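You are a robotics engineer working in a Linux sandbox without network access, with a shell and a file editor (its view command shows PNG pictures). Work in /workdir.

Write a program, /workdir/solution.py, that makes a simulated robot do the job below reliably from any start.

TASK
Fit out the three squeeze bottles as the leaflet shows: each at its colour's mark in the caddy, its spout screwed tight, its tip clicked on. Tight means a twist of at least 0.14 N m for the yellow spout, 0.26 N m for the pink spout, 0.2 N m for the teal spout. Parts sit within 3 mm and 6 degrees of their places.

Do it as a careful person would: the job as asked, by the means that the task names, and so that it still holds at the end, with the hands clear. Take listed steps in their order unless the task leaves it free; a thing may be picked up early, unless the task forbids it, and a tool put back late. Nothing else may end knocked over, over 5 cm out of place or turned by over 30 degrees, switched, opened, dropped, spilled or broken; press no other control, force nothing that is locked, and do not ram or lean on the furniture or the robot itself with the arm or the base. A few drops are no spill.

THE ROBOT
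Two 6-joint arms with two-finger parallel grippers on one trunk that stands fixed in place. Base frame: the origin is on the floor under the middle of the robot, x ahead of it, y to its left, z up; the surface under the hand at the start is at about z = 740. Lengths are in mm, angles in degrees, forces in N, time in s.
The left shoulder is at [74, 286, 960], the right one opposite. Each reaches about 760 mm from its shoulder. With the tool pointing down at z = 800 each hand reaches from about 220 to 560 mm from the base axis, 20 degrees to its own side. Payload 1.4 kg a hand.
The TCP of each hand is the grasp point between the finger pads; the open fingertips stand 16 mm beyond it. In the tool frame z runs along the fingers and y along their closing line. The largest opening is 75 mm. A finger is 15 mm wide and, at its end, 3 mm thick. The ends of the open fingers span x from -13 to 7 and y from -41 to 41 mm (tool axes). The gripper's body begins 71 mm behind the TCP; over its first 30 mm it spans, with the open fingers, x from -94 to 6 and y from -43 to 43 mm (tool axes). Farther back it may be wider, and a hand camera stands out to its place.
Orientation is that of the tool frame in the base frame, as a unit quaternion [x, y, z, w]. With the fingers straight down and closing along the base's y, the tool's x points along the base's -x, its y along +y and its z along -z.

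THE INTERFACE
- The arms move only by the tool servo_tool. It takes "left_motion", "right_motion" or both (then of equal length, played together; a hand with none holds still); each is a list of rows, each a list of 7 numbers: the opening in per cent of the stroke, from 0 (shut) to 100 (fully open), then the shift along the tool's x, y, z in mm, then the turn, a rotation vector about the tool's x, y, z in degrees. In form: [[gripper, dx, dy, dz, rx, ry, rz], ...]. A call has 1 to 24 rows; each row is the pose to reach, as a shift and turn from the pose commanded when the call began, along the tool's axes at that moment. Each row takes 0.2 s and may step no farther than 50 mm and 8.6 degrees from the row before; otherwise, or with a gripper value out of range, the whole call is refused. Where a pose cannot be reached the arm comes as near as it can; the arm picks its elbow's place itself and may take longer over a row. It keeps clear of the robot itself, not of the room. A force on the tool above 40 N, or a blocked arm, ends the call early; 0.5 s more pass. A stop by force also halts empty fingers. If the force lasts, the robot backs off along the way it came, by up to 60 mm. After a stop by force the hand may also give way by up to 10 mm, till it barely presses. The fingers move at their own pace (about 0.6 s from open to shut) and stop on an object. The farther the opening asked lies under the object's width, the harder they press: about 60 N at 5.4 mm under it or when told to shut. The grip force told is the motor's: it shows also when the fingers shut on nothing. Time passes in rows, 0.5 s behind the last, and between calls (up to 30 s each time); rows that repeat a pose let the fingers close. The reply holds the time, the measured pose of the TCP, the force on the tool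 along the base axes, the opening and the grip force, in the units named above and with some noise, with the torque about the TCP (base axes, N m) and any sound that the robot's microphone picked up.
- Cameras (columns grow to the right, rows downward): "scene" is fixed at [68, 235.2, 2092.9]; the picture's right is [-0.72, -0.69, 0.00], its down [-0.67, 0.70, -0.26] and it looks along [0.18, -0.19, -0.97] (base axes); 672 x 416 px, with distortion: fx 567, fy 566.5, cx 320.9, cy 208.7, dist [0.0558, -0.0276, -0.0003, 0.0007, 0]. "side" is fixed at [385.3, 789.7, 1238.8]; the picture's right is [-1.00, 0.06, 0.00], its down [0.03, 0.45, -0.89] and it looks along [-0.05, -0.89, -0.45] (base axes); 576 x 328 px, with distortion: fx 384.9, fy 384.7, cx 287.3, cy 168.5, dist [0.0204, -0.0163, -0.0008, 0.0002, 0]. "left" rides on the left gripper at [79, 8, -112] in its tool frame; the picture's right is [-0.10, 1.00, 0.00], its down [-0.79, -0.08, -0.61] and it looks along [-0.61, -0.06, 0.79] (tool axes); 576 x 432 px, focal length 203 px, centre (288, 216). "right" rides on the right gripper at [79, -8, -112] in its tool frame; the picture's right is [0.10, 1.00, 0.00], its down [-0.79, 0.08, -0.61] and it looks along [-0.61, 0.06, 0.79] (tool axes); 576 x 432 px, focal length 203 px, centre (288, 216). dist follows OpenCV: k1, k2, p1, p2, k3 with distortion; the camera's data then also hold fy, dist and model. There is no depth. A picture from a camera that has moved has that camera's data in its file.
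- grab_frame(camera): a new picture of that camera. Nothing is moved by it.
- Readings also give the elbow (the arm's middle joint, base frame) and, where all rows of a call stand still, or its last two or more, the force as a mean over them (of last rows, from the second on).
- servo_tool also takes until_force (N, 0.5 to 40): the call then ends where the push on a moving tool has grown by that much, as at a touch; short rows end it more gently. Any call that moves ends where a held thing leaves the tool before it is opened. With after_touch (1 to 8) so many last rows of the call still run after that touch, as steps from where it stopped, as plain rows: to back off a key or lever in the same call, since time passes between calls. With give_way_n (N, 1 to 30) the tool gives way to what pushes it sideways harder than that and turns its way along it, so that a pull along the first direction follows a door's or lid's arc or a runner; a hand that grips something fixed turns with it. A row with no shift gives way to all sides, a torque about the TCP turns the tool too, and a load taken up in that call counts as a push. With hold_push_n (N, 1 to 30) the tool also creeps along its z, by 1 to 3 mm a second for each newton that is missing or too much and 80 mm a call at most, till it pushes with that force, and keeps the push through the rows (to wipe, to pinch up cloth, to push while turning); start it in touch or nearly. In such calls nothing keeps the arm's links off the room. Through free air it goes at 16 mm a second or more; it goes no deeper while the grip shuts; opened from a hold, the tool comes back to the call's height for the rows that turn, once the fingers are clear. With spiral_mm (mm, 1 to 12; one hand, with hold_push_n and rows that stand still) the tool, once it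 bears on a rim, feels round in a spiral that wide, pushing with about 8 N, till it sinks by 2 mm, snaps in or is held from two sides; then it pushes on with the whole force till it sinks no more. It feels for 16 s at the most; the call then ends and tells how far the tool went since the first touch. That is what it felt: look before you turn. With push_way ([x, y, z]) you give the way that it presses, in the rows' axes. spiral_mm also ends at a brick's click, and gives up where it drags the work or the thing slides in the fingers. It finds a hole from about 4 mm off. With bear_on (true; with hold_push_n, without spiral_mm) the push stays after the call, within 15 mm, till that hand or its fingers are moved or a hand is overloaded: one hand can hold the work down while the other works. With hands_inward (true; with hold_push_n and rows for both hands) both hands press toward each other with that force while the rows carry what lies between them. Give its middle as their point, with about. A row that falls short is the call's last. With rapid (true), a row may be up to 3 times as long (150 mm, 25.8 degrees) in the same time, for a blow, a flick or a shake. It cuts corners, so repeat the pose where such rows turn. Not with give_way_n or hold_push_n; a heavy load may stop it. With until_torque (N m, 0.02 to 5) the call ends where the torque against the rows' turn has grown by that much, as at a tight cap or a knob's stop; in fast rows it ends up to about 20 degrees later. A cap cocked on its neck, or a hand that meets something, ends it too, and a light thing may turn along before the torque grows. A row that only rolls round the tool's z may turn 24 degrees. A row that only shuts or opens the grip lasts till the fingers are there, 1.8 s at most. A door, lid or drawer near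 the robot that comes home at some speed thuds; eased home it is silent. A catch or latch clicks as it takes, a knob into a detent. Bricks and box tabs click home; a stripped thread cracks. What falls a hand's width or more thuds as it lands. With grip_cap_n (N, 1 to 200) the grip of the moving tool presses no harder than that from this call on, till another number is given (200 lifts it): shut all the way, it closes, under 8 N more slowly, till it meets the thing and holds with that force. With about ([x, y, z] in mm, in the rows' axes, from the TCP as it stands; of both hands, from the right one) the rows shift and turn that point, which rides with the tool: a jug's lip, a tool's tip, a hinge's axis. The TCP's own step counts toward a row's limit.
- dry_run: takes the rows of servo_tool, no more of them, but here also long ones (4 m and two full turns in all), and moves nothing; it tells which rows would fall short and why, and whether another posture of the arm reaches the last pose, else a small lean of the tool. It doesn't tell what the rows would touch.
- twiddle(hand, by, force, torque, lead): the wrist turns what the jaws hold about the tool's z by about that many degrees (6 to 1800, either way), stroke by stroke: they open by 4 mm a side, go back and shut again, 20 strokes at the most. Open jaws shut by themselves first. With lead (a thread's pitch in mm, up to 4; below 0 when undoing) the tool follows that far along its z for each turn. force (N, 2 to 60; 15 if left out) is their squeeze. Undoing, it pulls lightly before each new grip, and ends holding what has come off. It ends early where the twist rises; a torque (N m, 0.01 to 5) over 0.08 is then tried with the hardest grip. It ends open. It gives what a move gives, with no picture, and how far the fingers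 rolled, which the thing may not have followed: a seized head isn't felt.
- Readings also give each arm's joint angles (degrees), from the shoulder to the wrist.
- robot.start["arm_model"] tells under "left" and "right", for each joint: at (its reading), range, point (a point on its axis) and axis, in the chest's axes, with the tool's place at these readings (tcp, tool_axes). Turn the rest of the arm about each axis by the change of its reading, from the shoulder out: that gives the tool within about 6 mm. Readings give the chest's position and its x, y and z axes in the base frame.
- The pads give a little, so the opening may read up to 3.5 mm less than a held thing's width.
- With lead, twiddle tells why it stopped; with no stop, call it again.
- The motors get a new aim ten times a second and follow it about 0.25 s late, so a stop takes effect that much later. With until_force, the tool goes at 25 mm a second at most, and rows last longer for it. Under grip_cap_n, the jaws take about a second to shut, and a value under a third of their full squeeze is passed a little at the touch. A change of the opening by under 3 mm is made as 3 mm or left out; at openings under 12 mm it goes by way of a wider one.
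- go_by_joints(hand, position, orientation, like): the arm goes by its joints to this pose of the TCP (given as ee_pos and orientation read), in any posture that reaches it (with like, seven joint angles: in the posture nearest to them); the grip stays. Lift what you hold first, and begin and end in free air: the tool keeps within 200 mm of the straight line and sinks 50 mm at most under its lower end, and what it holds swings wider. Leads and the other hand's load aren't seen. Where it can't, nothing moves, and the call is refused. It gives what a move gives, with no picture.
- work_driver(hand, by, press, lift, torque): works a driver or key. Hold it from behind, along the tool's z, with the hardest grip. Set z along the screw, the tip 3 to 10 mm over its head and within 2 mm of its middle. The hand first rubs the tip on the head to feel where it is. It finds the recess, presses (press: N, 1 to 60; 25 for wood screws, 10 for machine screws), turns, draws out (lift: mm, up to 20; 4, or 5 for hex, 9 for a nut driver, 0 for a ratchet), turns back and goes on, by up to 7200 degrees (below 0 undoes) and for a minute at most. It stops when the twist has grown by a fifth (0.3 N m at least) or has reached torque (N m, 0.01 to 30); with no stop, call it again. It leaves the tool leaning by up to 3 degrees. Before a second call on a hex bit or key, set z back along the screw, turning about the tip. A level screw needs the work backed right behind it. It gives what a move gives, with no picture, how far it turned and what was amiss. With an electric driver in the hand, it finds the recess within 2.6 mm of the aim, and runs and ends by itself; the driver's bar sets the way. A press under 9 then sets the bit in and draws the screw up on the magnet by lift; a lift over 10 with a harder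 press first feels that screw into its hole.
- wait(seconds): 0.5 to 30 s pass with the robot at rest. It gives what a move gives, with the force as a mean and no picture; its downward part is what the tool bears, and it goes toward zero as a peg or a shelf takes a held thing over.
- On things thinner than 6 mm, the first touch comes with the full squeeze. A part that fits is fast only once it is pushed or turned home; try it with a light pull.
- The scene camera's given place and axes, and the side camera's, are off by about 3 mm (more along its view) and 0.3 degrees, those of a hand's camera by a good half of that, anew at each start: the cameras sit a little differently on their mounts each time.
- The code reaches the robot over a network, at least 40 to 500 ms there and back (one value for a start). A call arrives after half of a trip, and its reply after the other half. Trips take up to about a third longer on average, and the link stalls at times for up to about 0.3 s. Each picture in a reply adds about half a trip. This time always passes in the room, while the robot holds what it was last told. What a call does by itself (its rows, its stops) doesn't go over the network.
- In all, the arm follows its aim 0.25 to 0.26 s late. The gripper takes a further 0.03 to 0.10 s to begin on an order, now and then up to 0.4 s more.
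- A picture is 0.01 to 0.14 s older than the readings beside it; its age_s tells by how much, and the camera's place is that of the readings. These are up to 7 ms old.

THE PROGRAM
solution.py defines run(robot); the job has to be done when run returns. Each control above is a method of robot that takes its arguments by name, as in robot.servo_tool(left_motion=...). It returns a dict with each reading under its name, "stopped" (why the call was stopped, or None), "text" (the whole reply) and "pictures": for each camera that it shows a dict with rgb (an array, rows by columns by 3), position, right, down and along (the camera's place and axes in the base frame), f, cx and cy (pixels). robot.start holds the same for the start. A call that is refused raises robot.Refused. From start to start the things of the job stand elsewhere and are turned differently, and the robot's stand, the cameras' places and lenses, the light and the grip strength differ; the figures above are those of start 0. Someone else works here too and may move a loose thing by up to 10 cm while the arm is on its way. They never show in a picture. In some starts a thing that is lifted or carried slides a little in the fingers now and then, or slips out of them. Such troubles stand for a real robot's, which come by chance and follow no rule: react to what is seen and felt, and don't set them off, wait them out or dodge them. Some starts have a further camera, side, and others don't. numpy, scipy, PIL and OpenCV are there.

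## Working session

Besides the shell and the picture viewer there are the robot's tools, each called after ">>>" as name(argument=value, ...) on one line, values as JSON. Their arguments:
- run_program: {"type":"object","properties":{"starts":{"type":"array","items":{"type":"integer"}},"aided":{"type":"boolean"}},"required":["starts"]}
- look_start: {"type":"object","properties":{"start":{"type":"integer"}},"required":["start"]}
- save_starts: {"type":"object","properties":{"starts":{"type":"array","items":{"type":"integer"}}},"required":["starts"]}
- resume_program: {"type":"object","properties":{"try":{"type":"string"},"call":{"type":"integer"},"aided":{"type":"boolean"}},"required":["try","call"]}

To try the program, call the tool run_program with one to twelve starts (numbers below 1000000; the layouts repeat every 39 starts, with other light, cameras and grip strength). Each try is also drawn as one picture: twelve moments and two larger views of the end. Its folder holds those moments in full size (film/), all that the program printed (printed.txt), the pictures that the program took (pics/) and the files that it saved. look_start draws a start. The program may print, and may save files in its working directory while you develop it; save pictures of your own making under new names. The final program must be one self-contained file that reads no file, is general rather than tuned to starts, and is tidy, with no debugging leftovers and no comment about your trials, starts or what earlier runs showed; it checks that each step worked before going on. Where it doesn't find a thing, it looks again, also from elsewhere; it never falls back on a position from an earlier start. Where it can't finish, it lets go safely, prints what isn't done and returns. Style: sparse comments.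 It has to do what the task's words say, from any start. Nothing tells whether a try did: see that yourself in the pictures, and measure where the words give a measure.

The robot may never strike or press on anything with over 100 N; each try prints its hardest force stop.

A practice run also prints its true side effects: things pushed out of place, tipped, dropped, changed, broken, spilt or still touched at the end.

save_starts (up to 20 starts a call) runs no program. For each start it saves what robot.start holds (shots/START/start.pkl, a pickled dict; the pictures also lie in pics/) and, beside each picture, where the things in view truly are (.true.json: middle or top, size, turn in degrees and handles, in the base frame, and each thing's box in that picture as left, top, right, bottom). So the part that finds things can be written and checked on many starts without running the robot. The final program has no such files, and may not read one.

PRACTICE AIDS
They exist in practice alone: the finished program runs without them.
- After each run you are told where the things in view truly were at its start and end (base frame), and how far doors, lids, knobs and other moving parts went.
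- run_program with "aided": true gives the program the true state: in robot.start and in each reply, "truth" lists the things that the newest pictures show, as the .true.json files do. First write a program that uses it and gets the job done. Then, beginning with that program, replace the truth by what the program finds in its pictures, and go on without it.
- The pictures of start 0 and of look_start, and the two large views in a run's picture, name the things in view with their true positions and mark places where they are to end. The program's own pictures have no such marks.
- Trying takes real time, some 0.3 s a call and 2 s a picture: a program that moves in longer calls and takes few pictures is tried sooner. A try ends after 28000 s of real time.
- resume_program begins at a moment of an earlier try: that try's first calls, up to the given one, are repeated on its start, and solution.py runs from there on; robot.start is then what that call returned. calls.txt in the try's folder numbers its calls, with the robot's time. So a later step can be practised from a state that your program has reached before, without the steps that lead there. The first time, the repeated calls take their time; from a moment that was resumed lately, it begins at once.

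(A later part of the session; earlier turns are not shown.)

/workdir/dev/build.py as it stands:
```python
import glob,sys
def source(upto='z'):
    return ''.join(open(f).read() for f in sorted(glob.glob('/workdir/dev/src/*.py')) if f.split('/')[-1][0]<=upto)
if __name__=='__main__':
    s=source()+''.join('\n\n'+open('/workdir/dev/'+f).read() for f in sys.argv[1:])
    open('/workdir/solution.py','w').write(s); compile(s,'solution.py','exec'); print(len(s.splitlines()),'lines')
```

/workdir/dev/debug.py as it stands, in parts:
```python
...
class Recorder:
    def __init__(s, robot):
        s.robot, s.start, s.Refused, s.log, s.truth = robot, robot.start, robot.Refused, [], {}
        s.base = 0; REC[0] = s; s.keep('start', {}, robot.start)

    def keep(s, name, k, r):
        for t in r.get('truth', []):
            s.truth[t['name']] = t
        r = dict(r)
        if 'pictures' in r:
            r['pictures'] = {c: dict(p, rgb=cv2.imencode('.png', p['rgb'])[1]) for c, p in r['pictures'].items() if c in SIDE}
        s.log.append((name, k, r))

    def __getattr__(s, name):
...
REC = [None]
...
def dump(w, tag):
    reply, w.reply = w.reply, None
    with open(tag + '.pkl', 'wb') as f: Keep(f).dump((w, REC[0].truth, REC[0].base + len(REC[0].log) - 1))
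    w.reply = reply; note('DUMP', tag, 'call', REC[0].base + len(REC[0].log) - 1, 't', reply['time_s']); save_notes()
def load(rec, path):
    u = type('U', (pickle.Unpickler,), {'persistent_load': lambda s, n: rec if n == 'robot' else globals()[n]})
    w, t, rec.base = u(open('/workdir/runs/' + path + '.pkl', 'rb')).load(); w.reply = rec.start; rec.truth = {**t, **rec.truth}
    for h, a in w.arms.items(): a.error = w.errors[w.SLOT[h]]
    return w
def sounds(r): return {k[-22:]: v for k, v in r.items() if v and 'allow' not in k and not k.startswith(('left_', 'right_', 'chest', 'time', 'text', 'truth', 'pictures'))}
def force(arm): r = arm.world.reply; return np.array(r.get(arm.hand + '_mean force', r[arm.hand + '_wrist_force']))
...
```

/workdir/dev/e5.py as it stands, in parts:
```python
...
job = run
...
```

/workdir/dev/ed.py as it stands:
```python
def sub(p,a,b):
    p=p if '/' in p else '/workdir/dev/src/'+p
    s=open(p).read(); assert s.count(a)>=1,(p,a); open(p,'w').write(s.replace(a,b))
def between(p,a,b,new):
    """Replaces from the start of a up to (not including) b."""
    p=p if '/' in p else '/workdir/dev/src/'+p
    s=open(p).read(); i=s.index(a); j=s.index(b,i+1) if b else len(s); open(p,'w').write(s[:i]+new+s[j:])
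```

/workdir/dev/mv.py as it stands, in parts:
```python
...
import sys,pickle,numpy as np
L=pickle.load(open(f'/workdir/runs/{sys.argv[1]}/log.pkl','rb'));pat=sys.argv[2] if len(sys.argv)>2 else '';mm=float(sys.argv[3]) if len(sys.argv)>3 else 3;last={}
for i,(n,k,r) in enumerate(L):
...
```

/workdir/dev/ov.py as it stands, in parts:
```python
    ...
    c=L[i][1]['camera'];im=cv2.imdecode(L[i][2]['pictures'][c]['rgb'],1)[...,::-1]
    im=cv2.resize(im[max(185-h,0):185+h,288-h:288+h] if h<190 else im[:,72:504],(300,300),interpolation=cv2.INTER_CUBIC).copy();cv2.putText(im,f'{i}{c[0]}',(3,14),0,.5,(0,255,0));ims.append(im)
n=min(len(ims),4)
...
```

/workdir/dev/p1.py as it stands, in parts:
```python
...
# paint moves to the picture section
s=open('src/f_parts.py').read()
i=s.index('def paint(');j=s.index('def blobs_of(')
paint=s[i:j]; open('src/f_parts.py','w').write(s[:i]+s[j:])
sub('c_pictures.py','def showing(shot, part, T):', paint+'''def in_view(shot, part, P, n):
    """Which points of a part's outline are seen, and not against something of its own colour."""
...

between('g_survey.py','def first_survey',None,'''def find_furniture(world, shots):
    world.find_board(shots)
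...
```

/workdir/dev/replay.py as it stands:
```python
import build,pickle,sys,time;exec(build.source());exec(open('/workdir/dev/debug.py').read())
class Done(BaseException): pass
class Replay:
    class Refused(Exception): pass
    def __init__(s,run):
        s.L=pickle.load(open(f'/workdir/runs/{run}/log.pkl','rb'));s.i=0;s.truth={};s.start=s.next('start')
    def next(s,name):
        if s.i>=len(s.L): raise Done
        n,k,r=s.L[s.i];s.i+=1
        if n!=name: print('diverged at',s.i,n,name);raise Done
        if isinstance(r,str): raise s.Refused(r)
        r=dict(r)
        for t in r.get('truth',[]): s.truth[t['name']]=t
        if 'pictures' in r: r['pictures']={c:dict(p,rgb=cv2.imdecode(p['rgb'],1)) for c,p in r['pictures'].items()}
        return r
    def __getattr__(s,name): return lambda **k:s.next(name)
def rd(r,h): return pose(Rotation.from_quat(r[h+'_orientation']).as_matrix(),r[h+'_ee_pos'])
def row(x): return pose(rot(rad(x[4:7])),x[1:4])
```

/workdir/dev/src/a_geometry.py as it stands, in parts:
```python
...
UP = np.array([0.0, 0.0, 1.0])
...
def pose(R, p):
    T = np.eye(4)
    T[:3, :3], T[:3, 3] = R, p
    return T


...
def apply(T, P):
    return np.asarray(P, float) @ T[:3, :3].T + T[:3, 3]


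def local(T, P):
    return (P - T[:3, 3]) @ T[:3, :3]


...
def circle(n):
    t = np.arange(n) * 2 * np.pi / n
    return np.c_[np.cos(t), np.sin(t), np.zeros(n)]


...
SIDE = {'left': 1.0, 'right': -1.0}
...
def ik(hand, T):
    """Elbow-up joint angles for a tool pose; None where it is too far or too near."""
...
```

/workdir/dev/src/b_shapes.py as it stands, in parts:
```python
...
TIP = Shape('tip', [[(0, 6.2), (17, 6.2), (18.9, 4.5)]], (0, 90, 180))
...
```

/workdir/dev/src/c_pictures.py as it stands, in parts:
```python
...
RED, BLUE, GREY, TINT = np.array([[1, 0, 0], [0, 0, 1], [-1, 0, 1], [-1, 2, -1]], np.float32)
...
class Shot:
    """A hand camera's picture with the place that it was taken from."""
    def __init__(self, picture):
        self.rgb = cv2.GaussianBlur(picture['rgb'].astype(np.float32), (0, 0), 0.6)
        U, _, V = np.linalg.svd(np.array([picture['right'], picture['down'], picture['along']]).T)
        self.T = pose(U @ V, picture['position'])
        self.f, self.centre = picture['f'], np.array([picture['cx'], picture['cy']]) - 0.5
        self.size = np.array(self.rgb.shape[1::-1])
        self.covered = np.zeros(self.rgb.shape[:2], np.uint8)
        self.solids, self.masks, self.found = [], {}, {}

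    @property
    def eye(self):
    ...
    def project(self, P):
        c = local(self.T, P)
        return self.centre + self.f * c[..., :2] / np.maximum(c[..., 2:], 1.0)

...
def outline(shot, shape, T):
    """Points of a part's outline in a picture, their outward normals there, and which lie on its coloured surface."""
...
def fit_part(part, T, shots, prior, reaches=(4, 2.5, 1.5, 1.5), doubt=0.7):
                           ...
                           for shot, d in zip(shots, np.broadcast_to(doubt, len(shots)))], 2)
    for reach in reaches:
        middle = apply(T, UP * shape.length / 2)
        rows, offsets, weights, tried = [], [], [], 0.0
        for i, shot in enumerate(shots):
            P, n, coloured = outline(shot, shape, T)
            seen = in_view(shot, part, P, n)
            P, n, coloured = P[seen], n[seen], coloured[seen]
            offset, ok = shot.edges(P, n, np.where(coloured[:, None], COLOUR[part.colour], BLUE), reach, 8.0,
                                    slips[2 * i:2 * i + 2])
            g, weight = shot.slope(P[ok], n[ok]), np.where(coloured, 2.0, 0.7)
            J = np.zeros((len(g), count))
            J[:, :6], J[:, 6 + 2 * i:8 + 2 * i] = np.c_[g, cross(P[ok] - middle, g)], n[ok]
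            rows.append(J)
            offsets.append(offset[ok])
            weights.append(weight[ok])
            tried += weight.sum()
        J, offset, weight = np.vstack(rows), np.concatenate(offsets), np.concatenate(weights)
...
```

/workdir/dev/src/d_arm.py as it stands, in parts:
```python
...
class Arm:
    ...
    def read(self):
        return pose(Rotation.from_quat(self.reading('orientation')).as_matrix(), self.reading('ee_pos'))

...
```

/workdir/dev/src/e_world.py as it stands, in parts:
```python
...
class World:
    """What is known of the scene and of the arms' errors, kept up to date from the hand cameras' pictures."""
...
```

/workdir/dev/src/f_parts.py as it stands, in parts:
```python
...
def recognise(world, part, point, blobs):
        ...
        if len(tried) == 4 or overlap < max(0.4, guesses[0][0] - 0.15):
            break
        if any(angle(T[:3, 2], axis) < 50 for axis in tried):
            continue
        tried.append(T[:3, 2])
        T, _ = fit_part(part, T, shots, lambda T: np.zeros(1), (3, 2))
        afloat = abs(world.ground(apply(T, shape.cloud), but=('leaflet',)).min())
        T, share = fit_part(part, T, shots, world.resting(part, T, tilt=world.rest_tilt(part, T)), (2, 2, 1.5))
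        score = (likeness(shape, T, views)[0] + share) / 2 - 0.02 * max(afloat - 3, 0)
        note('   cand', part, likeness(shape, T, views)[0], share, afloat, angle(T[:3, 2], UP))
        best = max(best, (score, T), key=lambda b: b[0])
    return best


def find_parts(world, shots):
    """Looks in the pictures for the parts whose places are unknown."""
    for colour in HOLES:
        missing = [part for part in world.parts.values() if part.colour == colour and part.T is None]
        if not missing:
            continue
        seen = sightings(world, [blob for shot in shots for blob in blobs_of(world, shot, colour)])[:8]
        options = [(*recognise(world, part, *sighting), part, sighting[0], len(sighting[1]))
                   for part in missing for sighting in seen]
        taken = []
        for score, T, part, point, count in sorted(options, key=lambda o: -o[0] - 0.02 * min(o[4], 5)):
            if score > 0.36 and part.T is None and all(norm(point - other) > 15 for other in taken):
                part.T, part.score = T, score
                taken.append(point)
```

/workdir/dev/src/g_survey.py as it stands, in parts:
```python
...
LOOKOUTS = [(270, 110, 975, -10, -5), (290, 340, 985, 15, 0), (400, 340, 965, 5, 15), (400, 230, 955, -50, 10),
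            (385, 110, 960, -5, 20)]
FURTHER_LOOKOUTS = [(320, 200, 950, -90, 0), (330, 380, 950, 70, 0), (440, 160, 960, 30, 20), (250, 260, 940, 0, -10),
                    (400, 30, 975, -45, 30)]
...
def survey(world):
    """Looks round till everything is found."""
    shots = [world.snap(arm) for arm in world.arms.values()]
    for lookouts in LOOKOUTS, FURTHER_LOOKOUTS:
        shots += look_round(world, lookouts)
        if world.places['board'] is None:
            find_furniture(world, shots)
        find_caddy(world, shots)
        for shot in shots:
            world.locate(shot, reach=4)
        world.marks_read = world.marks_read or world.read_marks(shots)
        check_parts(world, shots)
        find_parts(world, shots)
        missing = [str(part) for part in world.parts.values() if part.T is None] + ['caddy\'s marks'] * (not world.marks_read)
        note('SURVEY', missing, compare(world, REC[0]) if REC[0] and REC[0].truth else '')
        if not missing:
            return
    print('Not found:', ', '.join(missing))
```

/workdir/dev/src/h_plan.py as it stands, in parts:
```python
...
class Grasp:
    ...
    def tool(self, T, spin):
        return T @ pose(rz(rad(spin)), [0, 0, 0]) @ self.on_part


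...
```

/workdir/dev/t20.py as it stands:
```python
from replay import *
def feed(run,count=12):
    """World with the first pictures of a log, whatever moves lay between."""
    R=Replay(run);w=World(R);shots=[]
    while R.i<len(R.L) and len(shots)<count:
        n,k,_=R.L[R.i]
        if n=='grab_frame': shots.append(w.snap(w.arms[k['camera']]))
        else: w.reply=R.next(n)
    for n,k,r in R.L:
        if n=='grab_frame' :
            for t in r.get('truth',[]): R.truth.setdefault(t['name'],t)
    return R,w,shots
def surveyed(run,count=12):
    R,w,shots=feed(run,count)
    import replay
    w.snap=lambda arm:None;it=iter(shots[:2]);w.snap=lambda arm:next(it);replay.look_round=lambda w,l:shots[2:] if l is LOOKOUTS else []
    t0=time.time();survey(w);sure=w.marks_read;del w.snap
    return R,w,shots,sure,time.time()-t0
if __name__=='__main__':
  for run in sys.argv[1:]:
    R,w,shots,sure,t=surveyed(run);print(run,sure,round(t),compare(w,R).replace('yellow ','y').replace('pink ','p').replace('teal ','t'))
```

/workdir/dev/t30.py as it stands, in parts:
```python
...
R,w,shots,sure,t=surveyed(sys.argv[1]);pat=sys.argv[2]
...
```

View /workdir/v1.png

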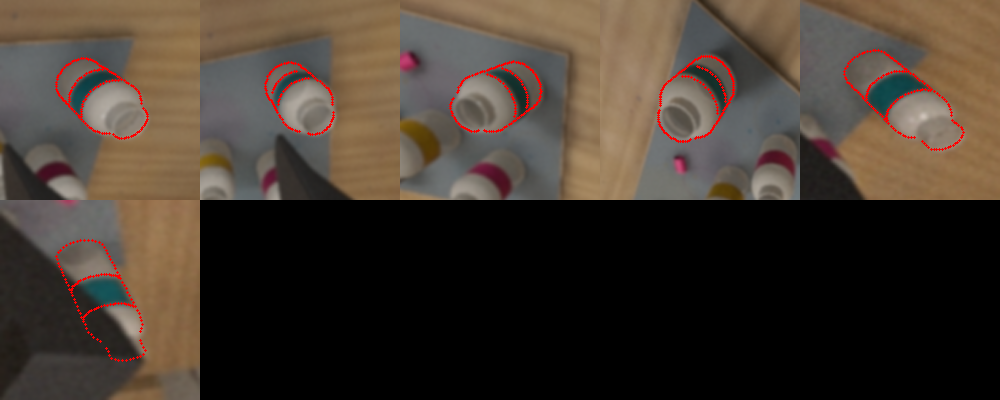

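```bash
cd /workdir/dev; python - <<'EOF'
from ed import *
sub('c_pictures.py','''        self.solids, self.masks, self.found = [], {}, {}
''','''        self.solids, self.masks, self.found = [], {}, {}
        self.faintest = np.clip(4 * np.median(np.abs((self.rgb[::4, 2::4] - self.rgb[::4, :-2:4]) @ TINT)), 3.5, 9)
''')
sub('c_pictures.py','''BLUE), reach, 8.0,
                                    slips[2 * i:2 * i + 2])''','''BLUE), reach,
                                    shot.faintest, slips[2 * i:2 * i + 2])''')
sub('f_parts.py','if score > 0.36 and','if score > 0.42 and')
sub('f_parts.py','''- 0.02 * max(afloat - 3, 0)
''','''- 0.02 * max(afloat - 3, 0)
        score -= 0.06 * (shape is not TIP and T[2, 2] < -0.9)
''')
sub('/workdir/dev/t30.py','2.5,8.)','2.5,s.faintest)')
sub('/workdir/dev/t20.py',"print(run,sure,round(t),","print(run,sure,round(t),'faint %.1f %.1f'%(shots[0].faintest,shots[1].faintest),")
EOF
export OMP_NUM_THREADS=1; (python t20.py 008_start11 020_start2 007_start15 007_start3 007_start31 008_start13 > out/a.txt &  python t20.py 007_start26 007_start34 007_start7 018_start17 018_start33 020_start0 > out/b.txt; wait); cat out/a.txt out/b.txt | sed 's/bottle/b/g; s/spout/s/g; s/tip/t/g; s/  */ /g; s/\[ /[/g' | cut -c1-460
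```

```text
008_start11 True 28 faint 3.5 6.8 pb: 0.43 [-0.9 0.6 0.2] t0/0 | yb: 0.49 [-1. -1.1 0. ] t0/0 | tb: 0.45 [-1.5 -1. -0. ] t0/0 | ps: 0.66 [-0.6 0.3 -0.8] t90/90 | ys: 0.50 [-1.9 -1.8 -1.4] t118/118 | ts: 0.53 [-0.9 0.1 -0.2] t100/90 | pt: 0.66 [-0.1 0.2 -0.3] t90/88 | yt: 0.54 [-2.1 -0.8 -0.2] t90/88 | tt: 0.61 [-0.4 -0.4 -0.3] t90/90 | caddy [-1.1 -0. -0.5] yaw 0.0 t0/0
020_start2 True 15 faint 3.5 3.5 pb: 0.66 [-0.1 0.4 0.3] t0/0 | yb: 0.60 [-0.3 0.3 0.5] t0/0 | tb: 0.69 [-0.7 0.3 -0. ] t90/90 | ps: 0.75 [-0. 0.1 -0.6] t90/90 | ys: 0.66 [-0.4 -1.3 -0.5] t90/90 | ts: 0.63 [0.4 0.4 -0.8] t90/90 | pt: 0.75 [0.3 -0.1 -0.3] t90/90 | yt: 0.53 [-0.3 -0.1 -0.4] t0/0 | tt: 0.64 [-1.3 -1.3 -0.1] t90/90 | caddy [-0.9 -0. -0.5] yaw 0.0 t0/0
007_start15 True 18 faint 3.5 4.3 pb: 0.64 [-0.2 0.6 0.4] t0/0 | yb: 0.54 [-0.3 0.3 0.5] t0/0 | tb: 0.60 [-1. 0.7 0.1] t0/0 | ps: 0.76 [-1. -0.1 -0.4] t90/90 | ys: 0.77 [0.3 -0.9 -1.5] t118/118 | ts: 0.73 [0.9 -0. -0.8] t90/90 | pt: 0.69 [0.2 -0.4 -0. ] t90/88 | yt: 0.67 [-1. -0.3 0.1] t52/56 | tt: 0.72 [-0.2 0.1 -0.3] t90/90 | caddy [-0.6 -0.1 -0.5] yaw -0.2 t0/0
007_start3 True 16 faint 4.6 4.2 pb: 0.73 [-0.1 0.2 0.1] t57/57 | yb: 0.59 [0.2 0.3 0.2] t0/0 | tb: 0.72 [-0.5 0.3 0.4] t0/0 | ps: 0.83 [-0.1 -0.7 -1.3] t118/118 | ys: 0.70 [0.8 -0.8 -0.4] t90/90 | ts: 0.71 [-0.2 -0.3 -0.3] t90/90 | pt: 0.77 [0.1 -0.3 -0.4] t90/90 | yt: 0.69 [-0.9 -0. -0.1] t90/88 | tt: 0.65 [0.7 0.3 0.3] t49/127 | caddy [-0.5 -0. -0.5] yaw 0.2 t0/0
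007_start31 True 15 faint 5.9 5.7 pb: 0.67 [0.4 1. -0.1] t90/90 | yb: 0.61 [-0.2 -0.4 -0.2] t0/0 | tb: 0.59 [-0.5 0.1 -0.2] t0/0 | ps: 0.75 [0.5 -1.1 -0.3] t90/90 | ys: 0.70 [-0.3 -1.2 -0.6] t101/100 | ts: 0.68 [0.5 -1. -0.7] t90/90 | pt: 0.72 [-0.1 0.2 -0.6] t90/90 | yt: 0.62 [-1. 0.1 -0.4] t90/88 | tt: 0.70 [0.1 0.2 -0.5] t90/90 | caddy [0.7 -1.1 -1.8] yaw 0.2 t6/7
008_start13 True 13 faint 3.5 6.3 pb: 0.62 [-1.9 0.7 0.5] t0/0 | yb: 0.63 [0.5 1.2 0.2] t90/90 | tb: 0.60 [-1.7 -0.1 0.3] t0/0 | ps: 0.72 [0.5 -0.2 -0.7] t90/90 | ys: 0.71 [2.4 -1.1 -1.2] t118/118 | ts: 0.69 [0.6 0.2 -0.7] t90/90 | pt: 0.69 [-0.7 -0.3 -0. ] t90/90 | yt: 0.46 [-0.9 -0.4 -0.3] t90/90 | tt: 0.61 [-1.3 -0.5 -0. ] t90/90 | caddy [-0.7 0.6 -0.5] yaw 0.1 t0/0
007_start26 True 29 faint 5.9 5.7 pb: 0.70 [0.6 0.7 0.3] t0/0 | yb: 0.59 [0.3 -0.2 0.5] t0/0 | tb: 0.66 [-0.5 0.6 0.4] t0/0 | ps: 0.75 [-1.8 0.2 -0.5] t90/90 | ys: 0.74 [-1.5 0.2 -0.9] t90/90 | ts: 0.74 [-0.9 -0.7 -0.7] t90/90 | pt: 0.66 [-0.4 0.6 -0.1] t90/90 | yt: 0.58 [-1.2 0. -0.1] t90/90 | tt: 0.55 [-1.5 -0.7 -0.6] t90/90 | caddy [-1.4 0. -0.5] yaw -0.3 t0/0
007_start34 True 15 faint 4.3 5.7 pb: 0.55 [-1.2 0.9 0.1] t0/0 | yb: 0.60 [-1.1 0.4 0.5] t0/0 | tb: 0.63 [-1.3 0.8 0. ] t0/0 | ps: 0.74 [1. -0.5 -0.9] t90/90 | ys: 0.67 [2.4 -0.8 -0.5] t89/90 | ts: 0.67 [1.7 -0.1 -0.6] t90/90 | pt: 0.62 [-0.3 0.4 0.2] t90/88 | yt: 0.58 [-0.8 0.1 -0.2] t90/90 | tt: 0.65 [-1. -0.8 -0.1] t90/90 | caddy [-1.2 1.2 -0.8] yaw 0.4 t13/12
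007_start7 True 12 faint 5.5 5.6 pb: 0.63 [1.4 -0.1 0.4] t0/0 | yb: 0.61 [1.4 -0.5 0.6] t0/0 | tb: 0.65 [1. 0.8 0.3] t0/0 | ps: 0.77 [-1.6 0.9 -0.4] t90/90 | ys: 0.72 [-1.2 -1.2 -0.5] t90/90 | ts: 0.65 [0.2 -1.6 -0.8] t90/90 | pt: 0.71 [0.8 1. 0.4] t180/180 | yt: 0.51 [0.2 0.1 0.1] t90/90 | tt: 0.70 [0.3 0.2 0.8] t83/90 | caddy [0.5 -0.2 -0.5] yaw -0.0 t0/0
018_start17 True 15 faint 3.5 3.5 pb: 0.62 [-1.9 0.9 0.5] t0/0 | yb: 0.59 [-2.9 -0.3 0.3] t0/0 | tb: 0.57 [-3. -1. -0.] t0/0 | ps: 0.72 [-0.5 -0. -0.2] t90/90 | ys: 0.67 [1.7 -0.8 -1. ] t118/118 | ts: 0.69 [0.9 -0.2 -0.7] t90/90 | pt: 0.69 [-1.5 -0.8 0. ] t90/90 | yt: 0.48 [0.2 -1.4 -0.2] t0/0 | tt: 0.46 [-1.3 1.4 -0.1] t180/0 | caddy [-0.9 -0.2 -0.5] yaw 0.0 t0/0
018_start33 True 16 faint 4.5 3.9 pb: 0.64 [-2.4 1.5 0.4] t0/0 | yb: 0.55 [-1.2 1.7 0.5] t0/0 | tb: 0.68 [-2.2 -1.3 -0. ] t90/90 | ps: 0.71 [1.4 -0.6 -0.5] t90/90 | ys: 0.76 [3.6 -1. -1.4] t118/118 | ts: 0.66 [1.6 -0.7 -0.5] t90/90 | pt: 0.73 [-1.1 -0.3 -0.2] t90/90 | yt: 0.55 [0.5 0.1 -0.4] t0/0 | tt: 0.72 [0.8 -0.2 -0.4] t90/90 | caddy [-0.6 1.1 -0.5] yaw 0.6 t0/0
020_start0 True 18 faint 3.5 4.4 pb: 0.81 [-0.1 1. -0. ] t90/90 | yb: 0.59 [-0.6 0.1 0.9] t0/0 | tb: 0.58 [-0.7 1. 0.4] t0/0 | ps: 0.80 [-0.9 -0.1 -0.4] t90/90 | ys: 0.74 [0.4 -0.8 -1.3] t118/118 | ts: 0.67 [-0.1 -0.1 -0.4] t90/90 | pt: 0.74 [-0.5 -1. 0.3] t80/90 | yt: 0.64 [-0.8 0.4 -0.5] t90/90 | tt: 0.69 [-1.3 0.3 -0. ] t90/90 | caddy [-0.8 0. -0.5] yaw 0.0 t0/0
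```

```bash
cd /workdir/dev; python - <<'EOF'
from ed import *
sub('f_parts.py','if score > 0.42 and','if score > least and')
sub('f_parts.py','def find_parts(world, shots):','def find_parts(world, shots, least):')
sub('g_survey.py','for lookouts in LOOKOUTS, FURTHER_LOOKOUTS:','for lookouts, least in (LOOKOUTS, 0.48), (FURTHER_LOOKOUTS, 0.36):')
sub('g_survey.py','find_parts(world, shots)','find_parts(world, shots, least)')
EOF
python build.py debug.py e5.py; python -m pyflakes ../solution.py 2>&1 | head
```

```text
2405 lines
python3.13: No module named pyflakes
```

>>> run_program(starts=[0,2,16,33,12,18], aided=true)

```text
start 0: the program ran to its end; ended at 663 s after 347 calls; force stops 0; side effects: none; picture: runs/021_start0/film.png
truly, at the start (base frame, mm): bottle caddy middle [400.0, -40.0, 767.0], turned -90.0 degrees; yellow squeeze bottle middle [454.0, 122.0, 801.0], turned -151.0 degrees; pink squeeze bottle middle [406.0, 293.0, 761.0], turned 179.0 degrees; teal squeeze bottle middle [318.0, 195.0, 801.0], turned -54.0 degrees; yellow spout middle [427.0, -355.0, 752.0], turned -172.0 degrees; yellow tip middle [343.0, -88.0, 755.0], turned 38.0 degrees; pink spout middle [291.0, -210.0, 765.0], turned -63.0 degrees; pink tip middle [267.0, 32.0, 755.0], turned 21.0 degrees; teal spout middle [431.0, -196.0, 765.0], turned 67.0 degrees; teal tip middle [287.0, -63.0, 755.0], turned 59.0 degrees; bottle board middle [365.0, -40.0, 744.0], turned -90.0 degrees; bottle leaflet middle [666.0, -72.0, 873.0], turned -105.0 degrees
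truly, at the end (base frame, mm): bottle caddy middle [382.0, -29.0, 767.0], turned -22.0 degrees; yellow squeeze bottle middle [325.0, -7.0, 809.0], turned -156.0 degrees; pink squeeze bottle middle [382.0, -29.0, 809.0], turned 127.0 degrees; teal squeeze bottle middle [440.0, -52.0, 809.0], turned -76.0 degrees; yellow spout middle [405.0, 293.0, 752.0], turned 153.0 degrees; yellow tip middle [343.0, -88.0, 755.0], turned 38.0 degrees; pink spout middle [291.0, -210.0, 765.0], turned -63.0 degrees; pink tip middle [267.0, 32.0, 755.0], turned 21.0 degrees; teal spout middle [431.0, -196.0, 765.0], turned 67.0 degrees; teal tip middle [287.0, -63.0, 755.0], turned 59.0 degrees
Trouble: the right arm was stopped
Trouble: the right arm was stopped
Trouble: the right arm was stopped
Trouble: the yellow spout does not go on
Not done: pink spout, yellow spout, teal spout, pink tip, yellow tip, teal tip

start 2: the program ran to its end; ended at 682 s after 352 calls; force stops 0; side effects: sq pink spout on the floor; picture: runs/021_start2/film.png
truly, at the start (base frame, mm): bottle caddy middle [500.0, 60.0, 767.0], turned -90.0 degrees; yellow squeeze bottle middle [456.0, 230.0, 801.0], turned -117.0 degrees; pink squeeze bottle middle [543.0, 309.0, 801.0], turned 134.0 degrees; teal squeeze bottle middle [302.0, 309.0, 761.0], turned 91.0 degrees; yellow spout middle [458.0, -187.0, 765.0], turned -141.0 degrees; yellow tip middle [405.0, -10.0, 758.0], turned -90.0 degrees; pink spout middle [401.0, -108.0, 765.0], turned 103.0 degrees; pink tip middle [405.0, 184.0, 755.0], turned 32.0 degrees; teal spout middle [549.0, -115.0, 765.0], turned 108.0 degrees; teal tip middle [421.0, 45.0, 755.0], turned -58.0 degrees; bottle board middle [465.0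, 60.0, 744.0], turned -90.0 degrees
truly, at the end (base frame, mm): bottle caddy middle [464.0, 52.0, 767.0], turned -154.0 degrees; yellow squeeze bottle middle [519.0, 79.0, 809.0], turned -119.0 degrees; pink squeeze bottle middle [464.0, 52.0, 809.0], turned 95.0 degrees; teal squeeze bottle middle [408.0, 25.0, 809.0], turned -44.0 degrees; yellow spout middle [460.0, -189.0, 765.0], turned -52.0 degrees; yellow tip middle [210.0, 26.0, 52.0], turned 153.0 degrees; pink spout middle [235.0, -49.0, 11.0], turned 135.0 degrees; pink tip middle [406.0, 184.0, 755.0], turned 24.0 degrees; teal spout middle [552.0, -115.0, 765.0], turned 19.0 degrees; teal tip middle [301.0, -60.0, 746.0], turned -95.0 degrees
Trouble: the yellow tip is not where it was
Trouble: the yellow tip is not where it was
Not found: yellow tip
Trouble: the pink spout is not where it was
Not found: pink spout, yellow tip
Trouble: the caddy is not where it was
Not done: pink spout, yellow spout, teal spout, pink tip, yellow tip, teal tip

start 16: the program ran to its end; ended at 845 s after 541 calls; force stops 0; side effects: none; picture: runs/021_start16/film.png
truly, at the start (base frame, mm): bottle caddy middle [473.0, -15.0, 767.0], turned 132.0 degrees; yellow squeeze bottle middle [497.0, 147.0, 801.0], turned -174.0 degrees; pink squeeze bottle middle [521.0, 238.0, 801.0], turned -52.0 degrees; teal squeeze bottle middle [332.0, 201.0, 801.0], turned 18.0 degrees; yellow spout middle [485.0, -259.0, 765.0], turned 166.0 degrees; yellow tip middle [354.0, -62.0, 758.0], turned -92.0 degrees; pink spout middle [400.0, -201.0, 765.0], turned -111.0 degrees; pink tip middle [302.0, 60.0, 749.0], turned 151.0 degrees; teal spout middle [472.0, -157.0, 765.0], turned 62.0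 degrees; teal tip middle [319.0, -43.0, 755.0], turned 56.0 degrees; bottle board middle [416.0, 6.0, 744.0], turned -92.0 degrees; bottle leaflet middle [725.0, 40.0, 873.0], turned -91.0 degrees
truly, at the end (base frame, mm): bottle caddy middle [430.0, -13.0, 767.0], turned 152.0 degrees; yellow squeeze bottle middle [486.0, -41.0, 809.0], turned 179.0 degrees; pink squeeze bottle middle [430.0, -13.0, 809.0], turned -79.0 degrees; teal squeeze bottle middle [375.0, 17.0, 809.0], turned 3.0 degrees; yellow spout middle [356.0, -162.0, 770.0], turned -81.0 degrees; yellow tip middle [354.0, -62.0, 758.0], turned -92.0 degrees; pink spout middle [426.0, 248.0, 770.0], turned 109.0 degrees; pink tip middle [302.0, 60.0, 749.0], turned 151.0 degrees; teal spout middle [470.0, -155.0, 765.0], turned 152.0 degrees; teal tip middle [320.0, -42.0, 755.0], turned 56.0 degrees
Trouble: the pink spout is not where it was
Trouble: the pink spout does not go on
Trouble: the yellow spout does not go on
Trouble: the yellow spout does not go on
Not done: pink spout, yellow spout, teal spout, pink tip, yellow tip, teal tip

start 33: the program ran to its end; ended at 736 s after 376 calls; force stops 0; side effects: none; picture: runs/021_start33/film.png
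truly, at the start (base frame, mm): bottle caddy middle [473.0, 158.0, 767.0], turned 96.0 degrees; yellow squeeze bottle middle [500.0, 296.0, 801.0], turned -93.0 degrees; pink squeeze bottle middle [500.0, 359.0, 801.0], turned 103.0 degrees; teal squeeze bottle middle [259.0, 325.0, 761.0], turned 93.0 degrees; yellow spout middle [403.0, -193.0, 752.0], turned -54.0 degrees; yellow tip middle [360.0, 44.0, 758.0], turned -90.0 degrees; pink spout middle [334.0, -81.0, 765.0], turned -105.0 degrees; pink tip middle [345.0, 211.0, 755.0], turned 35.0 degrees; teal spout middle [435.0, -25.0, 765.0], turned -76.0 degrees; teal tip middle [341.0, 78.0, 755.0], turned 11.0 degrees; bottle board middle [421.0, 114.0, 744.0], turned -90.0 degrees; bottle leaflet middle [735.0, 149.0, 873.0], turned -101.0 degrees
truly, at the end (base frame, mm): bottle caddy middle [409.0, 86.0, 767.0], turned 21.0 degrees; yellow squeeze bottle middle [351.0, 65.0, 809.0], turned -175.0 degrees; pink squeeze bottle middle [409.0, 86.0, 809.0], turned 42.0 degrees; teal squeeze bottle middle [467.0, 109.0, 809.0], turned 168.0 degrees; yellow spout middle [403.0, -193.0, 752.0], turned -54.0 degrees; yellow tip middle [290.0, 154.0, 749.0], turned -86.0 degrees; pink spout middle [254.0, -115.0, 761.0], turned 5.0 degrees; pink tip middle [346.0, 212.0, 755.0], turned 40.0 degrees; teal spout middle [438.0, -25.0, 765.0], turned 12.0 degrees; teal tip middle [381.0, -4.0, 755.0], turned 17.0 degrees
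Trouble: the teal tip is not where it was
Trouble: the left arm was stopped
Trouble: a straight move is out of reach
Trouble: the pink spout is not where it was
Not done: pink spout, yellow spout, teal spout, pink tip, yellow tip, teal tip

start 12: the program ran to its end; ended at 386 s after 191 calls; force stops 0; side effects: none; picture: runs/021_start12/film.png
truly, at the start (base frame, mm): bottle caddy middle [500.0, -40.0, 767.0], turned -90.0 degrees; yellow squeeze bottle middle [535.0, 123.0, 801.0], turned 78.0 degrees; pink squeeze bottle middle [505.0, 298.0, 761.0], turned 179.0 degrees; teal squeeze bottle middle [301.0, 147.0, 761.0], turned 93.0 degrees; yellow spout middle [507.0, -353.0, 752.0], turned 116.0 degrees; yellow tip middle [433.0, -78.0, 755.0], turned 64.0 degrees; pink spout middle [387.0, -274.0, 765.0], turned 94.0 degrees; pink tip middle [374.0, -24.0, 755.0], turned 36.0 degrees; teal spout middle [543.0, -219.0, 765.0], turned 34.0 degrees; teal tip middle [375.0, -57.0, 755.0], turned 94.0 degrees; bottle board middle [465.0, -40.0, 744.0], turned -90.0 degrees
truly, at the end (base frame, mm): bottle caddy middle [453.0, 15.0, 767.0], turned -20.0 degrees; yellow squeeze bottle middle [395.0, 38.0, 809.0], turned 66.0 degrees; pink squeeze bottle middle [511.0, 296.0, 762.0], turned 178.0 degrees; teal squeeze bottle middle [164.0, -88.0, 67.0], turned 175.0 degrees; yellow spout middle [507.0, -353.0, 752.0], turned 116.0 degrees; yellow tip middle [434.0, -77.0, 755.0], turned 58.0 degrees; pink spout middle [390.0, -274.0, 765.0], turned 5.0 degrees; pink tip middle [375.0, -24.0, 755.0], turned 31.0 degrees; teal spout middle [545.0, -221.0, 765.0], turned -56.0 degrees; teal tip middle [375.0, -55.0, 755.0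], turned 86.0 degrees
Trouble: the pink bottle is not where it was
Trouble: the pink bottle is not where it was
Trouble: the pink bottle is not where it was
Trouble: the teal bottle is not where it was
Not done: pink bottle, teal bottle, pink spout, yellow spout, teal spout, pink tip, yellow tip, teal tip

start 18: the program ran to its end; ended at 721 s after 403 calls; force stops 0; side effects: sq yellow spout on the floor; sq pink spout on the floor; picture: runs/021_start18/film.png
truly, at the start (base frame, mm): bottle caddy middle [500.0, -40.0, 767.0], turned -90.0 degrees; yellow squeeze bottle middle [497.0, 148.0, 801.0], turned 160.0 degrees; pink squeeze bottle middle [487.0, 219.0, 801.0], turned -179.0 degrees; teal squeeze bottle middle [412.0, 191.0, 801.0], turned 102.0 degrees; yellow spout middle [474.0, -380.0, 752.0], turned -127.0 degrees; yellow tip middle [343.0, -129.0, 746.0], turned -134.0 degrees; pink spout middle [451.0, -238.0, 765.0], turned 156.0 degrees; pink tip middle [434.0, 40.0, 755.0], turned -116.0 degrees; teal spout middle [542.0, -239.0, 765.0], turned 158.0 degrees; teal tip middle [432.0, -15.0, 755.0], turned 24.0 degrees; bottle board middle [465.0, -40.0, 744.0], turned -90.0 degrees
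truly, at the end (base frame, mm): bottle caddy middle [455.0, -47.0, 767.0], turned -24.0 degrees; yellow squeeze bottle middle [399.0, -22.0, 809.0], turned 152.0 degrees; pink squeeze bottle middle [455.0, -46.0, 809.0], turned 139.0 degrees; teal squeeze bottle middle [511.0, -72.0, 809.0], turned 79.0 degrees; yellow spout middle [255.0, 132.0, 12.0], turned 62.0 degrees; yellow tip middle [343.0, -129.0, 746.0], turned -134.0 degrees; pink spout middle [779.0, -516.0, 16.0], turned -55.0 degrees; pink tip middle [435.0, 39.0, 755.0], turned -71.0 degrees; teal spout middle [543.0, -236.0, 765.0], turned 69.0 degrees; teal tip middle [384.0, -179.0, 755.0], turned -90.0 degrees
Trouble: the pink spout does not go on
Trouble: the pink spout is not where it was
Not found: pink spout
Trouble: the yellow spout does not go on
Trouble: the yellow spout is not where it was
Not done: pink spout, yellow spout, teal spout, pink tip, yellow tip, teal tip
```

```bash
cd /workdir/dev; cat > n.sh <<'EOF'
#!/bin/bash
# n.sh RUN [from-pattern] [lines] ; X = further lines to leave out
f=/workdir/runs/$1/notes.txt
grep -v "^   cand\|^station\|^  File\|^    \|^Trace\|^  shares\|^  check\|^  caddy check\|^SURVEY\|^DUMP${X:+\|$X}" $f | sed 's/np.float64//g; s/np.int64//g; s/  */ /g; s/\[ /[/g; s/ \]/]/g; s/\.0,/,/g; s/\.0\]/]/g; s/\. / /g; s/\.\]/]/g; s/yellow /y/g; s/pink /p/g; s/teal /t/g' | if [ -n "$2" ]; then grep -m1 -A${3:-20} "$2"; else tail -n ${3:-12}; fi | cut -c1-${W:-170}
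EOF
echo == 16; X="^fitted\|^loose" ./n.sh 021_start16 "MOVE pspout" 42
```

```text
== 16
MOVE pspout via right -48 [0 0 8.5] [406 -197 771] l42 > [385 -232 768] l-35 cost 4.65 call 140 true [398, -201, 765] y159 t90
TROUBLE the pspout is not where it was call 142 sight
blockers
MOVE pspout via right 118 [0 0 8.5] [400 -79 775] l-10 > [360 -204 774] l0 cost 6.97 call 167 true [406, -81, 761] y-65 t118
gripped pspout 0.84 30.40 54.0
held pspout 0.89 [0.6 0.5] [-0.1 0.2 -0] [0 0.7 0]
held pspout 0.86 [0.6 0.7] [-0 -0 0.1] [-0 0.7 -0]
down pspout 1.76 750.21 117.10
MOVE pspout last left -64 [0 0 8.5] [355 -197 771] l54 > [435 -6 866] l-64 cost 3.82 call 190 true [350, -194, 761] y90 t118
gripped pspout 2.26 30.70 54.0
held pspout 0.70 [0.6 0.5] [-1.7 -0.1 -1.1] [0.4 -1.7 0.8]
held pspout 0.57 [0.6 0.9] [0.9 0.1 -0.2] [0 0.5 0.1]
held pspout 0.76 [0.6 0.9] [0.3 -0 -0.6] [0 -0.2 0.1]
put pspout 0 miss 0.41 tilt 0.42 h 12.98 6.31 7.03 [-1.1 -0.6] true [431, -11, 883] y86 t1 true [430, -13, 810] y-79 t0
held pspout 0.58 [0.6 0.8] [0.1 -0 0] [0 0.3 0]
put pspout 1 miss 0.48 tilt 0.76 h 11.55 4.30 7.08 [-0.3 -1.6] true [432, -11, 883] y86 t2 true [430, -13, 809] y-78 t0
held pspout 0.66 [0.6 0.8] [-0 -0 -0.1] [-0 0 -0.1]
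put pspout 2 miss 0.47 tilt 1.36 h 12.68 4.48 7.47 [0.6 -0.3] true [432, -11, 883] y86 t3 true [430, -13, 810] y-78 t0
held pspout 0.67 [0.6 0.7] [0.1 -0 -0] [0 0 0.1]
put pspout 3 miss 0.44 tilt 0.09 h 11.54 5.54 8.55 [0.7 -1.2] true [432, -10, 883] y87 t2 true [430, -13, 810] y-78 t1
held pspout 0.65 [0.6 0.7] [0 0 -0] [-0 -0 -0]
put pspout 4 miss 0.47 tilt 1.41 h 13.81 4.45 7.65 [-0.3 0.3] true [432, -10, 883] y87 t3 true [430, -13, 810] y-78 t0
held pspout 0.73 [0.6 0.7] [-0 -0 -0.1] [-0.1 0 -0.1]
put pspout 5 miss 0.35 tilt 2.14 h 12.92 3.76 6.87 [0.1 -0.4] true [431, -9, 883] y86 t4 true [430, -14, 810] y-78 t1
held pspout 0.60 [0.6 0.6] [-0.1 -0.1 -0.1] [0 -0.4 0.1]
put pspout 6 miss 0.33 tilt 0.67 h 13.06 6.18 9.09 [1.8 -0.7] true [431, -13, 883] y87 t3 true [431, -14, 810] y-78 t1
held pspout 0.78 [0.6 0.7] [0.1 0.1 -0] [-0.1 0.2 -0.1]
put pspout 7 miss 0.45 tilt 1.25 h 14.58 4.70 7.79 [0.1 -0.5] true [433, -8, 883] y87 t3 true [430, -14, 810] y-79 t0
TROUBLE the pspout does not go on call 275 carry_out
held pspout 0.60 [0.6 0.9] [-1 -0.2 -0.7] [-0.3 -0.6 -0.6]
down pspout 0.96 748.69 23.78
blockers
MOVE yspout last right -64 [0 0 8.5] [494 -265 773] l25 > [489 -50 866] l-63 cost 3.21 call 309 true [484, -261, 765] y-104 t90
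gripped yspout 0.46 30.70 53.8
held yspout 0.25 [0.6 0.5] [-0 0.1 0] [0 -0 0]
held yspout 0.63 [0.6 0.8] [-0.3 0.2 -0.1] [0.1 1.9 0.3]
held yspout 0.62 [0.6 0.9] [0 0.1 0.1] [-0 0.1 -0.1]
put yspout 0 miss 0.52 tilt 1.23 h 10.60 6.62 8.33 [2 0.7] true [485, -42, 883] y-83 t3 true [485, -41, 810] y177 t1
held yspout 0.62 [0.6 0.9] [-0 0.1 0.1] [-0.1 -0 -0.2]
put yspout 1 miss 1.11 tilt 1.14 h 9.94 6.95 11.25 [2.1 2.5] true [486, -42, 883] y-84 t2 true [486, -40, 810] y177 t1
held yspout 0.71 [0.6 0.8] [-0 0 0.1] [-0 -0 -0.1]
put yspout 2 miss 0.56 tilt 2.17 h 12.87 6.53 9.72 [1.1 0.5] true [485, -42, 884] y-84 t4 true [486, -41, 810] y177 t1
held yspout 0.71 [0.6 0.8] [-0.1 -0.1 0.1] [0 -0.1 0.1]
```

```bash
cd /workdir/dev; cat > lv2.py <<'EOF'
"""Calls with a part's truth: lv2.py RUN a b name [name2]"""
from replay import *
run,a,b=sys.argv[1],int(sys.argv[2]),int(sys.argv[3]);names=sys.argv[4:]
L=Replay(run).L;aim={h:rd(L[0][2],h) for h in SIDE};last=L[0][2]
f=lambda v:' '.join('%.1f'%x for x in v)
for i,(n,k,r) in enumerate(L):
    if isinstance(r,str): continue
    if n=='go_by_joints': aim[k['hand']]=pose(Rotation.from_quat(k['orientation']).as_matrix(),k['position'])
    h=k.get('hand') or k.get('camera') or [x[:-7] for x in k if x.endswith('_motion')][:1];h=h[0] if isinstance(h,list) and h else h
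    if n=='servo_tool': aim[h]=aim[h]@row(k[h+'_motion'][-1])
    if a<=i<=b:
        T={t['name']:t for t in r.get('truth',[])};tr=' '.join('%s y%d t%d'%(np.array(T[x]['centre'],int),T[x]['yaw'],T[x]['tilt']) if x in T else '-' for x in names)
        if n=='grab_frame' or not h: print(i,'pic',h and h[0],tr)
        else:
            c,m,m0=ik(h,aim[h]),ik(h,rd(r,h)),ik(h,rd(last,h))
            print(i,n[:2],h[0],len(k.get(h+'_motion',[])),'p',f(r[h+'_ee_pos']),'mv',f(np.degrees(m-m0)),'lag',c is not None and f(np.degrees(c-m)),'w',r[h+'_gripper_width'],tr,r['stopped'] or '',sounds(r) or '')
    if 'left_ee_pos' in r: last=r
EOF
python lv2.py 021_start16 203 228 "pink spout"
```

```text
203 se l 3 p 356.0 -204.5 777.6 mv -0.0 -0.0 -0.0 0.0 0.1 -0.4 lag 0.0 -0.1 -0.0 1.4 0.0 -0.4 w 54.6 [ 350 -194  761] y90 t118  
204 se l 2 p 355.7 -204.6 777.5 mv -0.0 0.0 -0.1 0.1 -0.0 0.0 lag 0.0 -0.1 0.0 1.3 0.0 -0.4 w 30.7 [ 351 -193  761] y95 t118  
205 se l 7 p 355.6 -204.1 801.9 mv 0.0 -3.5 -0.1 3.7 -0.1 0.0 lag -0.1 -1.7 0.1 1.2 0.2 0.1 w 30.7 [ 351 -192  785] y95 t118  
206 pic l [ 351 -192  785] y95 t118
207 se l 24 p 422.4 -8.3 1073.8 mv 41.2 -20.7 -13.3 62.2 -67.6 86.6 lag 0.4 -1.2 -1.6 1.9 -1.8 0.8 w 30.7 [ 412   -9 1087] y85 t26  
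208 se l 13 p 433.8 -10.0 890.2 mv 0.4 25.3 -1.6 2.3 -1.0 0.4 lag 0.1 1.3 -0.0 -0.4 -0.7 0.3 w 30.7 [432 -11 906] y87 t1  
209 pic l [432 -11 906] y87 t1
210 se l 4 p 434.9 -10.6 877.5 mv -0.0 1.8 -0.3 -1.4 0.1 -0.3 lag -0.0 0.9 0.4 -1.5 -0.0 0.4 w 30.7 [433 -11 894] y87 t1  
211 se l 3 p 435.2 -10.5 878.0 mv 0.0 -0.2 0.3 -0.5 -0.0 0.2 lag -0.1 0.0 -0.2 -0.9 -0.8 -0.2 w 30.7 [433 -11 894] y87 t1  
212 pic l [433 -11 894] y87 t1
213 se l 4 p 432.4 -10.5 870.5 mv -0.1 1.2 -0.1 0.0 -0.6 -1.1 lag 0.0 0.9 0.2 -1.6 -1.2 0.0 w 30.7 [431 -11 887] y86 t0  
214 se l 3 p 435.4 -12.4 871.1 mv -0.1 0.2 -0.4 -1.0 -0.1 0.6 lag 0.0 -0.4 0.5 -0.8 -1.2 0.6 w 30.7 [434 -12 887] y87 t1  
215 se l 4 p 433.2 -10.9 872.9 mv 0.1 -0.2 0.4 0.9 -0.6 -0.1 lag 0.2 -0.1 -0.3 1.1 -1.1 -0.8 w 30.7 [432 -11 889] y87 t0  
216 se l 3 p 433.3 -12.0 872.8 mv -0.1 -0.0 -0.1 0.1 0.2 0.8 lag 0.1 -0.2 0.2 -0.2 0.9 0.3 w 30.7 [433 -11 889] y87 t1  
217 se l 3 p 433.4 -10.5 872.8 mv 0.2 0.0 0.1 -0.1 -0.1 -1.0 lag 0.2 -0.3 0.0 -0.0 -0.0 -0.3 w 30.7 [432 -11 889] y87 t0  
218 se l 8 p 432.4 -11.0 866.0 mv -0.0 1.3 -0.1 -0.6 -1.1 -0.1 lag -0.0 1.4 0.2 -1.7 0.9 0.1 w 30.7 [431 -11 883] y86 t1  
219 se l 5 p 432.3 -10.9 866.7 mv 0.0 0.1 -0.2 0.5 -0.1 -0.3 lag -0.1 -0.3 0.4 -0.6 -0.0 0.3 w 30.7 [431 -11 883] y86 t1  
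220 pic l [431 -11 883] y86 t1
221 se l 6 p 429.8 -9.7 873.7 mv 0.0 -0.9 -0.1 2.4 0.1 -0.1 lag -0.1 -1.9 -0.7 -0.1 -0.2 0.1 w 30.7 [429 -10 889] y86 t2  
222 pic l [429 -10 889] y86 t2
223 se l 4 p 433.7 -11.3 872.2 mv -0.0 0.1 -0.0 -2.4 0.3 0.0 lag 0.0 -0.4 0.0 -0.9 0.8 0.0 w 30.7 [432 -11 888] y86 t1  
224 se l 3 p 432.9 -11.4 871.4 mv -0.1 0.1 -0.1 0.2 0.2 -0.6 lag 0.0 -0.4 0.2 -0.5 0.7 -0.1 w 30.7 [432 -11 887] y86 t1  
225 se l 3 p 433.5 -11.1 874.6 mv 0.1 -0.2 0.1 0.1 -0.7 0.4 lag 0.3 -0.1 -0.0 -0.4 -1.3 0.5 w 30.7 [432 -11 891] y86 t2  
226 se l 3 p 433.9 -11.8 873.3 mv -0.1 0.1 -0.2 0.1 0.4 0.7 lag 0.1 -0.4 0.2 -0.4 1.0 0.3 w 30.7 [433 -11 889] y87 t1  
227 se l 3 p 434.1 -10.9 873.2 mv 0.1 -0.1 0.3 -0.4 -0.0 -0.3 lag 0.3 -0.2 -0.3 0.2 -0.1 -1.0 w 30.7 [432 -11 889] y86 t1  
228 se l 8 p 432.5 -11.4 865.9 mv -0.1 1.4 -0.4 0.1 -0.7 -0.3 lag 0.1 1.5 0.4 -2.1 0.5 0.3 w 30.7 [432 -11 883] y86 t2  
```

```bash
cd /workdir/dev; cat >> debug.py <<'EOF'
def state(w):
    return dict(parts={str(p): p.T for p in w.parts.values() if p.T is not None}, places=dict(w.places), tools={h: a.tool() for h, a in w.arms.items()},
                shot=getattr(w, 'last_shot_T', None), errors=w.errors.copy())
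_look, _init = World.look, World.__init__
def _looking(w, arm, **k):
    shot = _look(w, arm, **k); w.last_shot_T = shot.T; return shot
def _starting(w, robot):
    _init(w, robot); robot.world = w
World.look, World.__init__ = _looking, _starting
EOF
python - <<'EOF'
from ed import *
sub('/workdir/dev/debug.py',"        s.log.append((name, k, r))\n","        if s.world and s.log and not isinstance(s.log[-1][2], str): s.log[-1][2]['_state'] = state(s.world)\n        s.log.append((name, k, r))\n")
sub('/workdir/dev/debug.py',"s.base = 0; REC[0] = s;","s.base = 0; s.world = None; REC[0] = s;")
sub('/workdir/dev/debug.py',"    for h, a in w.arms.items(): a.error = w.errors[w.SLOT[h]]\n","    for h, a in w.arms.items(): a.error = w.errors[w.SLOT[h]]\n    rec.world = w\n")
sub('/workdir/dev/debug.py',"'truth', 'pictures'))}","'truth', 'pictures', '_'))}")
EOF
cat > restate.py <<'EOF'
"""Replays a run with the same code and adds the states to its log."""
from replay import *
import os
run_=sys.argv[1];exec(open('/workdir/dev/'+sys.argv[2]).read());dump=save_notes=lambda *a:None
R=Replay(run_);rec=Recorder(R)
try: job(rec)
except Done: pass
for i,e in enumerate(rec.log):
    if not isinstance(e[2],str) and '_state' in e[2]: R.L[i][2]['_state']=e[2]['_state']
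pickle.dump(R.L,open(f'/workdir/runs/{run_}/log.pkl','wb'));print(run_,len(rec.log),len(R.L))
EOF
cat > rv.py <<'EOF'
"""Overlays: rv.py RUN call,call|a-b name [halfsize px]"""
from replay import *
L=pickle.load(open(f'/workdir/runs/{sys.argv[1]}/log.pkl','rb'));name=sys.argv[3];h=int(sys.argv[4]) if len(sys.argv)>4 else 55;ims=[]
sel=[int(i) for i in sys.argv[2].split(',')] if '-' not in sys.argv[2] else [i for i in range(*map(int,sys.argv[2].split('-'))) if i<len(L) and L[i][0]=='grab_frame']
N=400 if len(sel)<4 else 300
for i in sel:
    while L[i][0]!='grab_frame': i+=1
    c=L[i][1]['camera'];p=L[i][2]['pictures'][c];raw=cv2.imdecode(p['rgb'],1);s=Shot(dict(p,rgb=raw));st=L[i][2]['_state'];s.T=st['shot']
    T=st['parts'].get(name,L[i-1][2]['_state']['parts'].get(name));u,v=s.project(apply(T,UP*8)) if T is not None else (288,185);k=N/(2*h)
    im=cv2.resize(cv2.getRectSubPix(raw,(2*h,2*h),(float(u),float(v))),(N,N),interpolation=cv2.INTER_CUBIC)[...,::-1].copy()
    for n,T in st['parts'].items():
        if local(s.T,T[:3,3])[2]>60:
            for q in (s.project(outline(s,globals()[n.split()[1].upper()],T)[0])-[u,v])*k+N/2-.5: cv2.circle(im,tuple(q.round().astype(int)),1,(0,255,0) if n==name else (255,0,0),-1)
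    cv2.putText(im,f'{i}{c[0]}',(3,14),0,.5,(0,255,0));ims.append(im)
n=min(len(ims),4)
while len(ims)%n: ims.append(0*ims[0])
cv2.imwrite('/workdir/v1.png',np.vstack([np.hstack(ims[i:i+n]) for i in range(0,len(ims),n)]))
EOF
export OMP_NUM_THREADS=1; (timeout 570 python restate.py 021_start16 e5.py & timeout 570 python restate.py 021_start18 e5.py; wait) 2>&1 | grep -v "^Trouble\|^Not"; python rv.py 021_start16 209,212,222 "pink spout"; grep -A8 -m1 "MOVE pink spout last" ../runs/021_start16/notes.txt | grep fitted; grep "fitted pink bottle" ../runs/021_start16/notes.txt | head -8
```

```text
Traceback (most recent call last):
  File "/workdir/dev/restate.py", line 6, in <module>
    try: job(rec)
         ~~~^^^^^
  File "<string>", line 2251, in run
NameError: name 'ROUNDS' is not defined
Traceback (most recent call last):
  File "/workdir/dev/restate.py", line 6, in <module>
    try: job(rec)
         ~~~^^^^^
  File "<string>", line 2251, in run
NameError: name 'ROUNDS' is not defined
fitted pink bottle 0.35 [0.3 0.8] [ 0.1  0.2 -0. ]
fitted pink bottle 0.39 [0.7 0.8] [-0.9  0.4  0. ]
fitted pink bottle 0.35 [0.3 0.8] [ 0.1  0.2 -0. ]
fitted pink bottle 0.50 [0.2 0.8] [ 0.7 -1.   0. ]Traceback (most recent call last):
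  File "/workdir/dev/rv.py", line 8, in <module>
    c=L[i][1]['camera'];p=L[i][2]['pictures'][c];raw=cv2.imdecode(p['rgb'],1);s=Shot(dict(p,rgb=raw));st=L[i][2]['_state'];s.T=st['shot']
                                                                                                         ~~~~~~~^^^^^^^^^^
KeyError: '_state'
```

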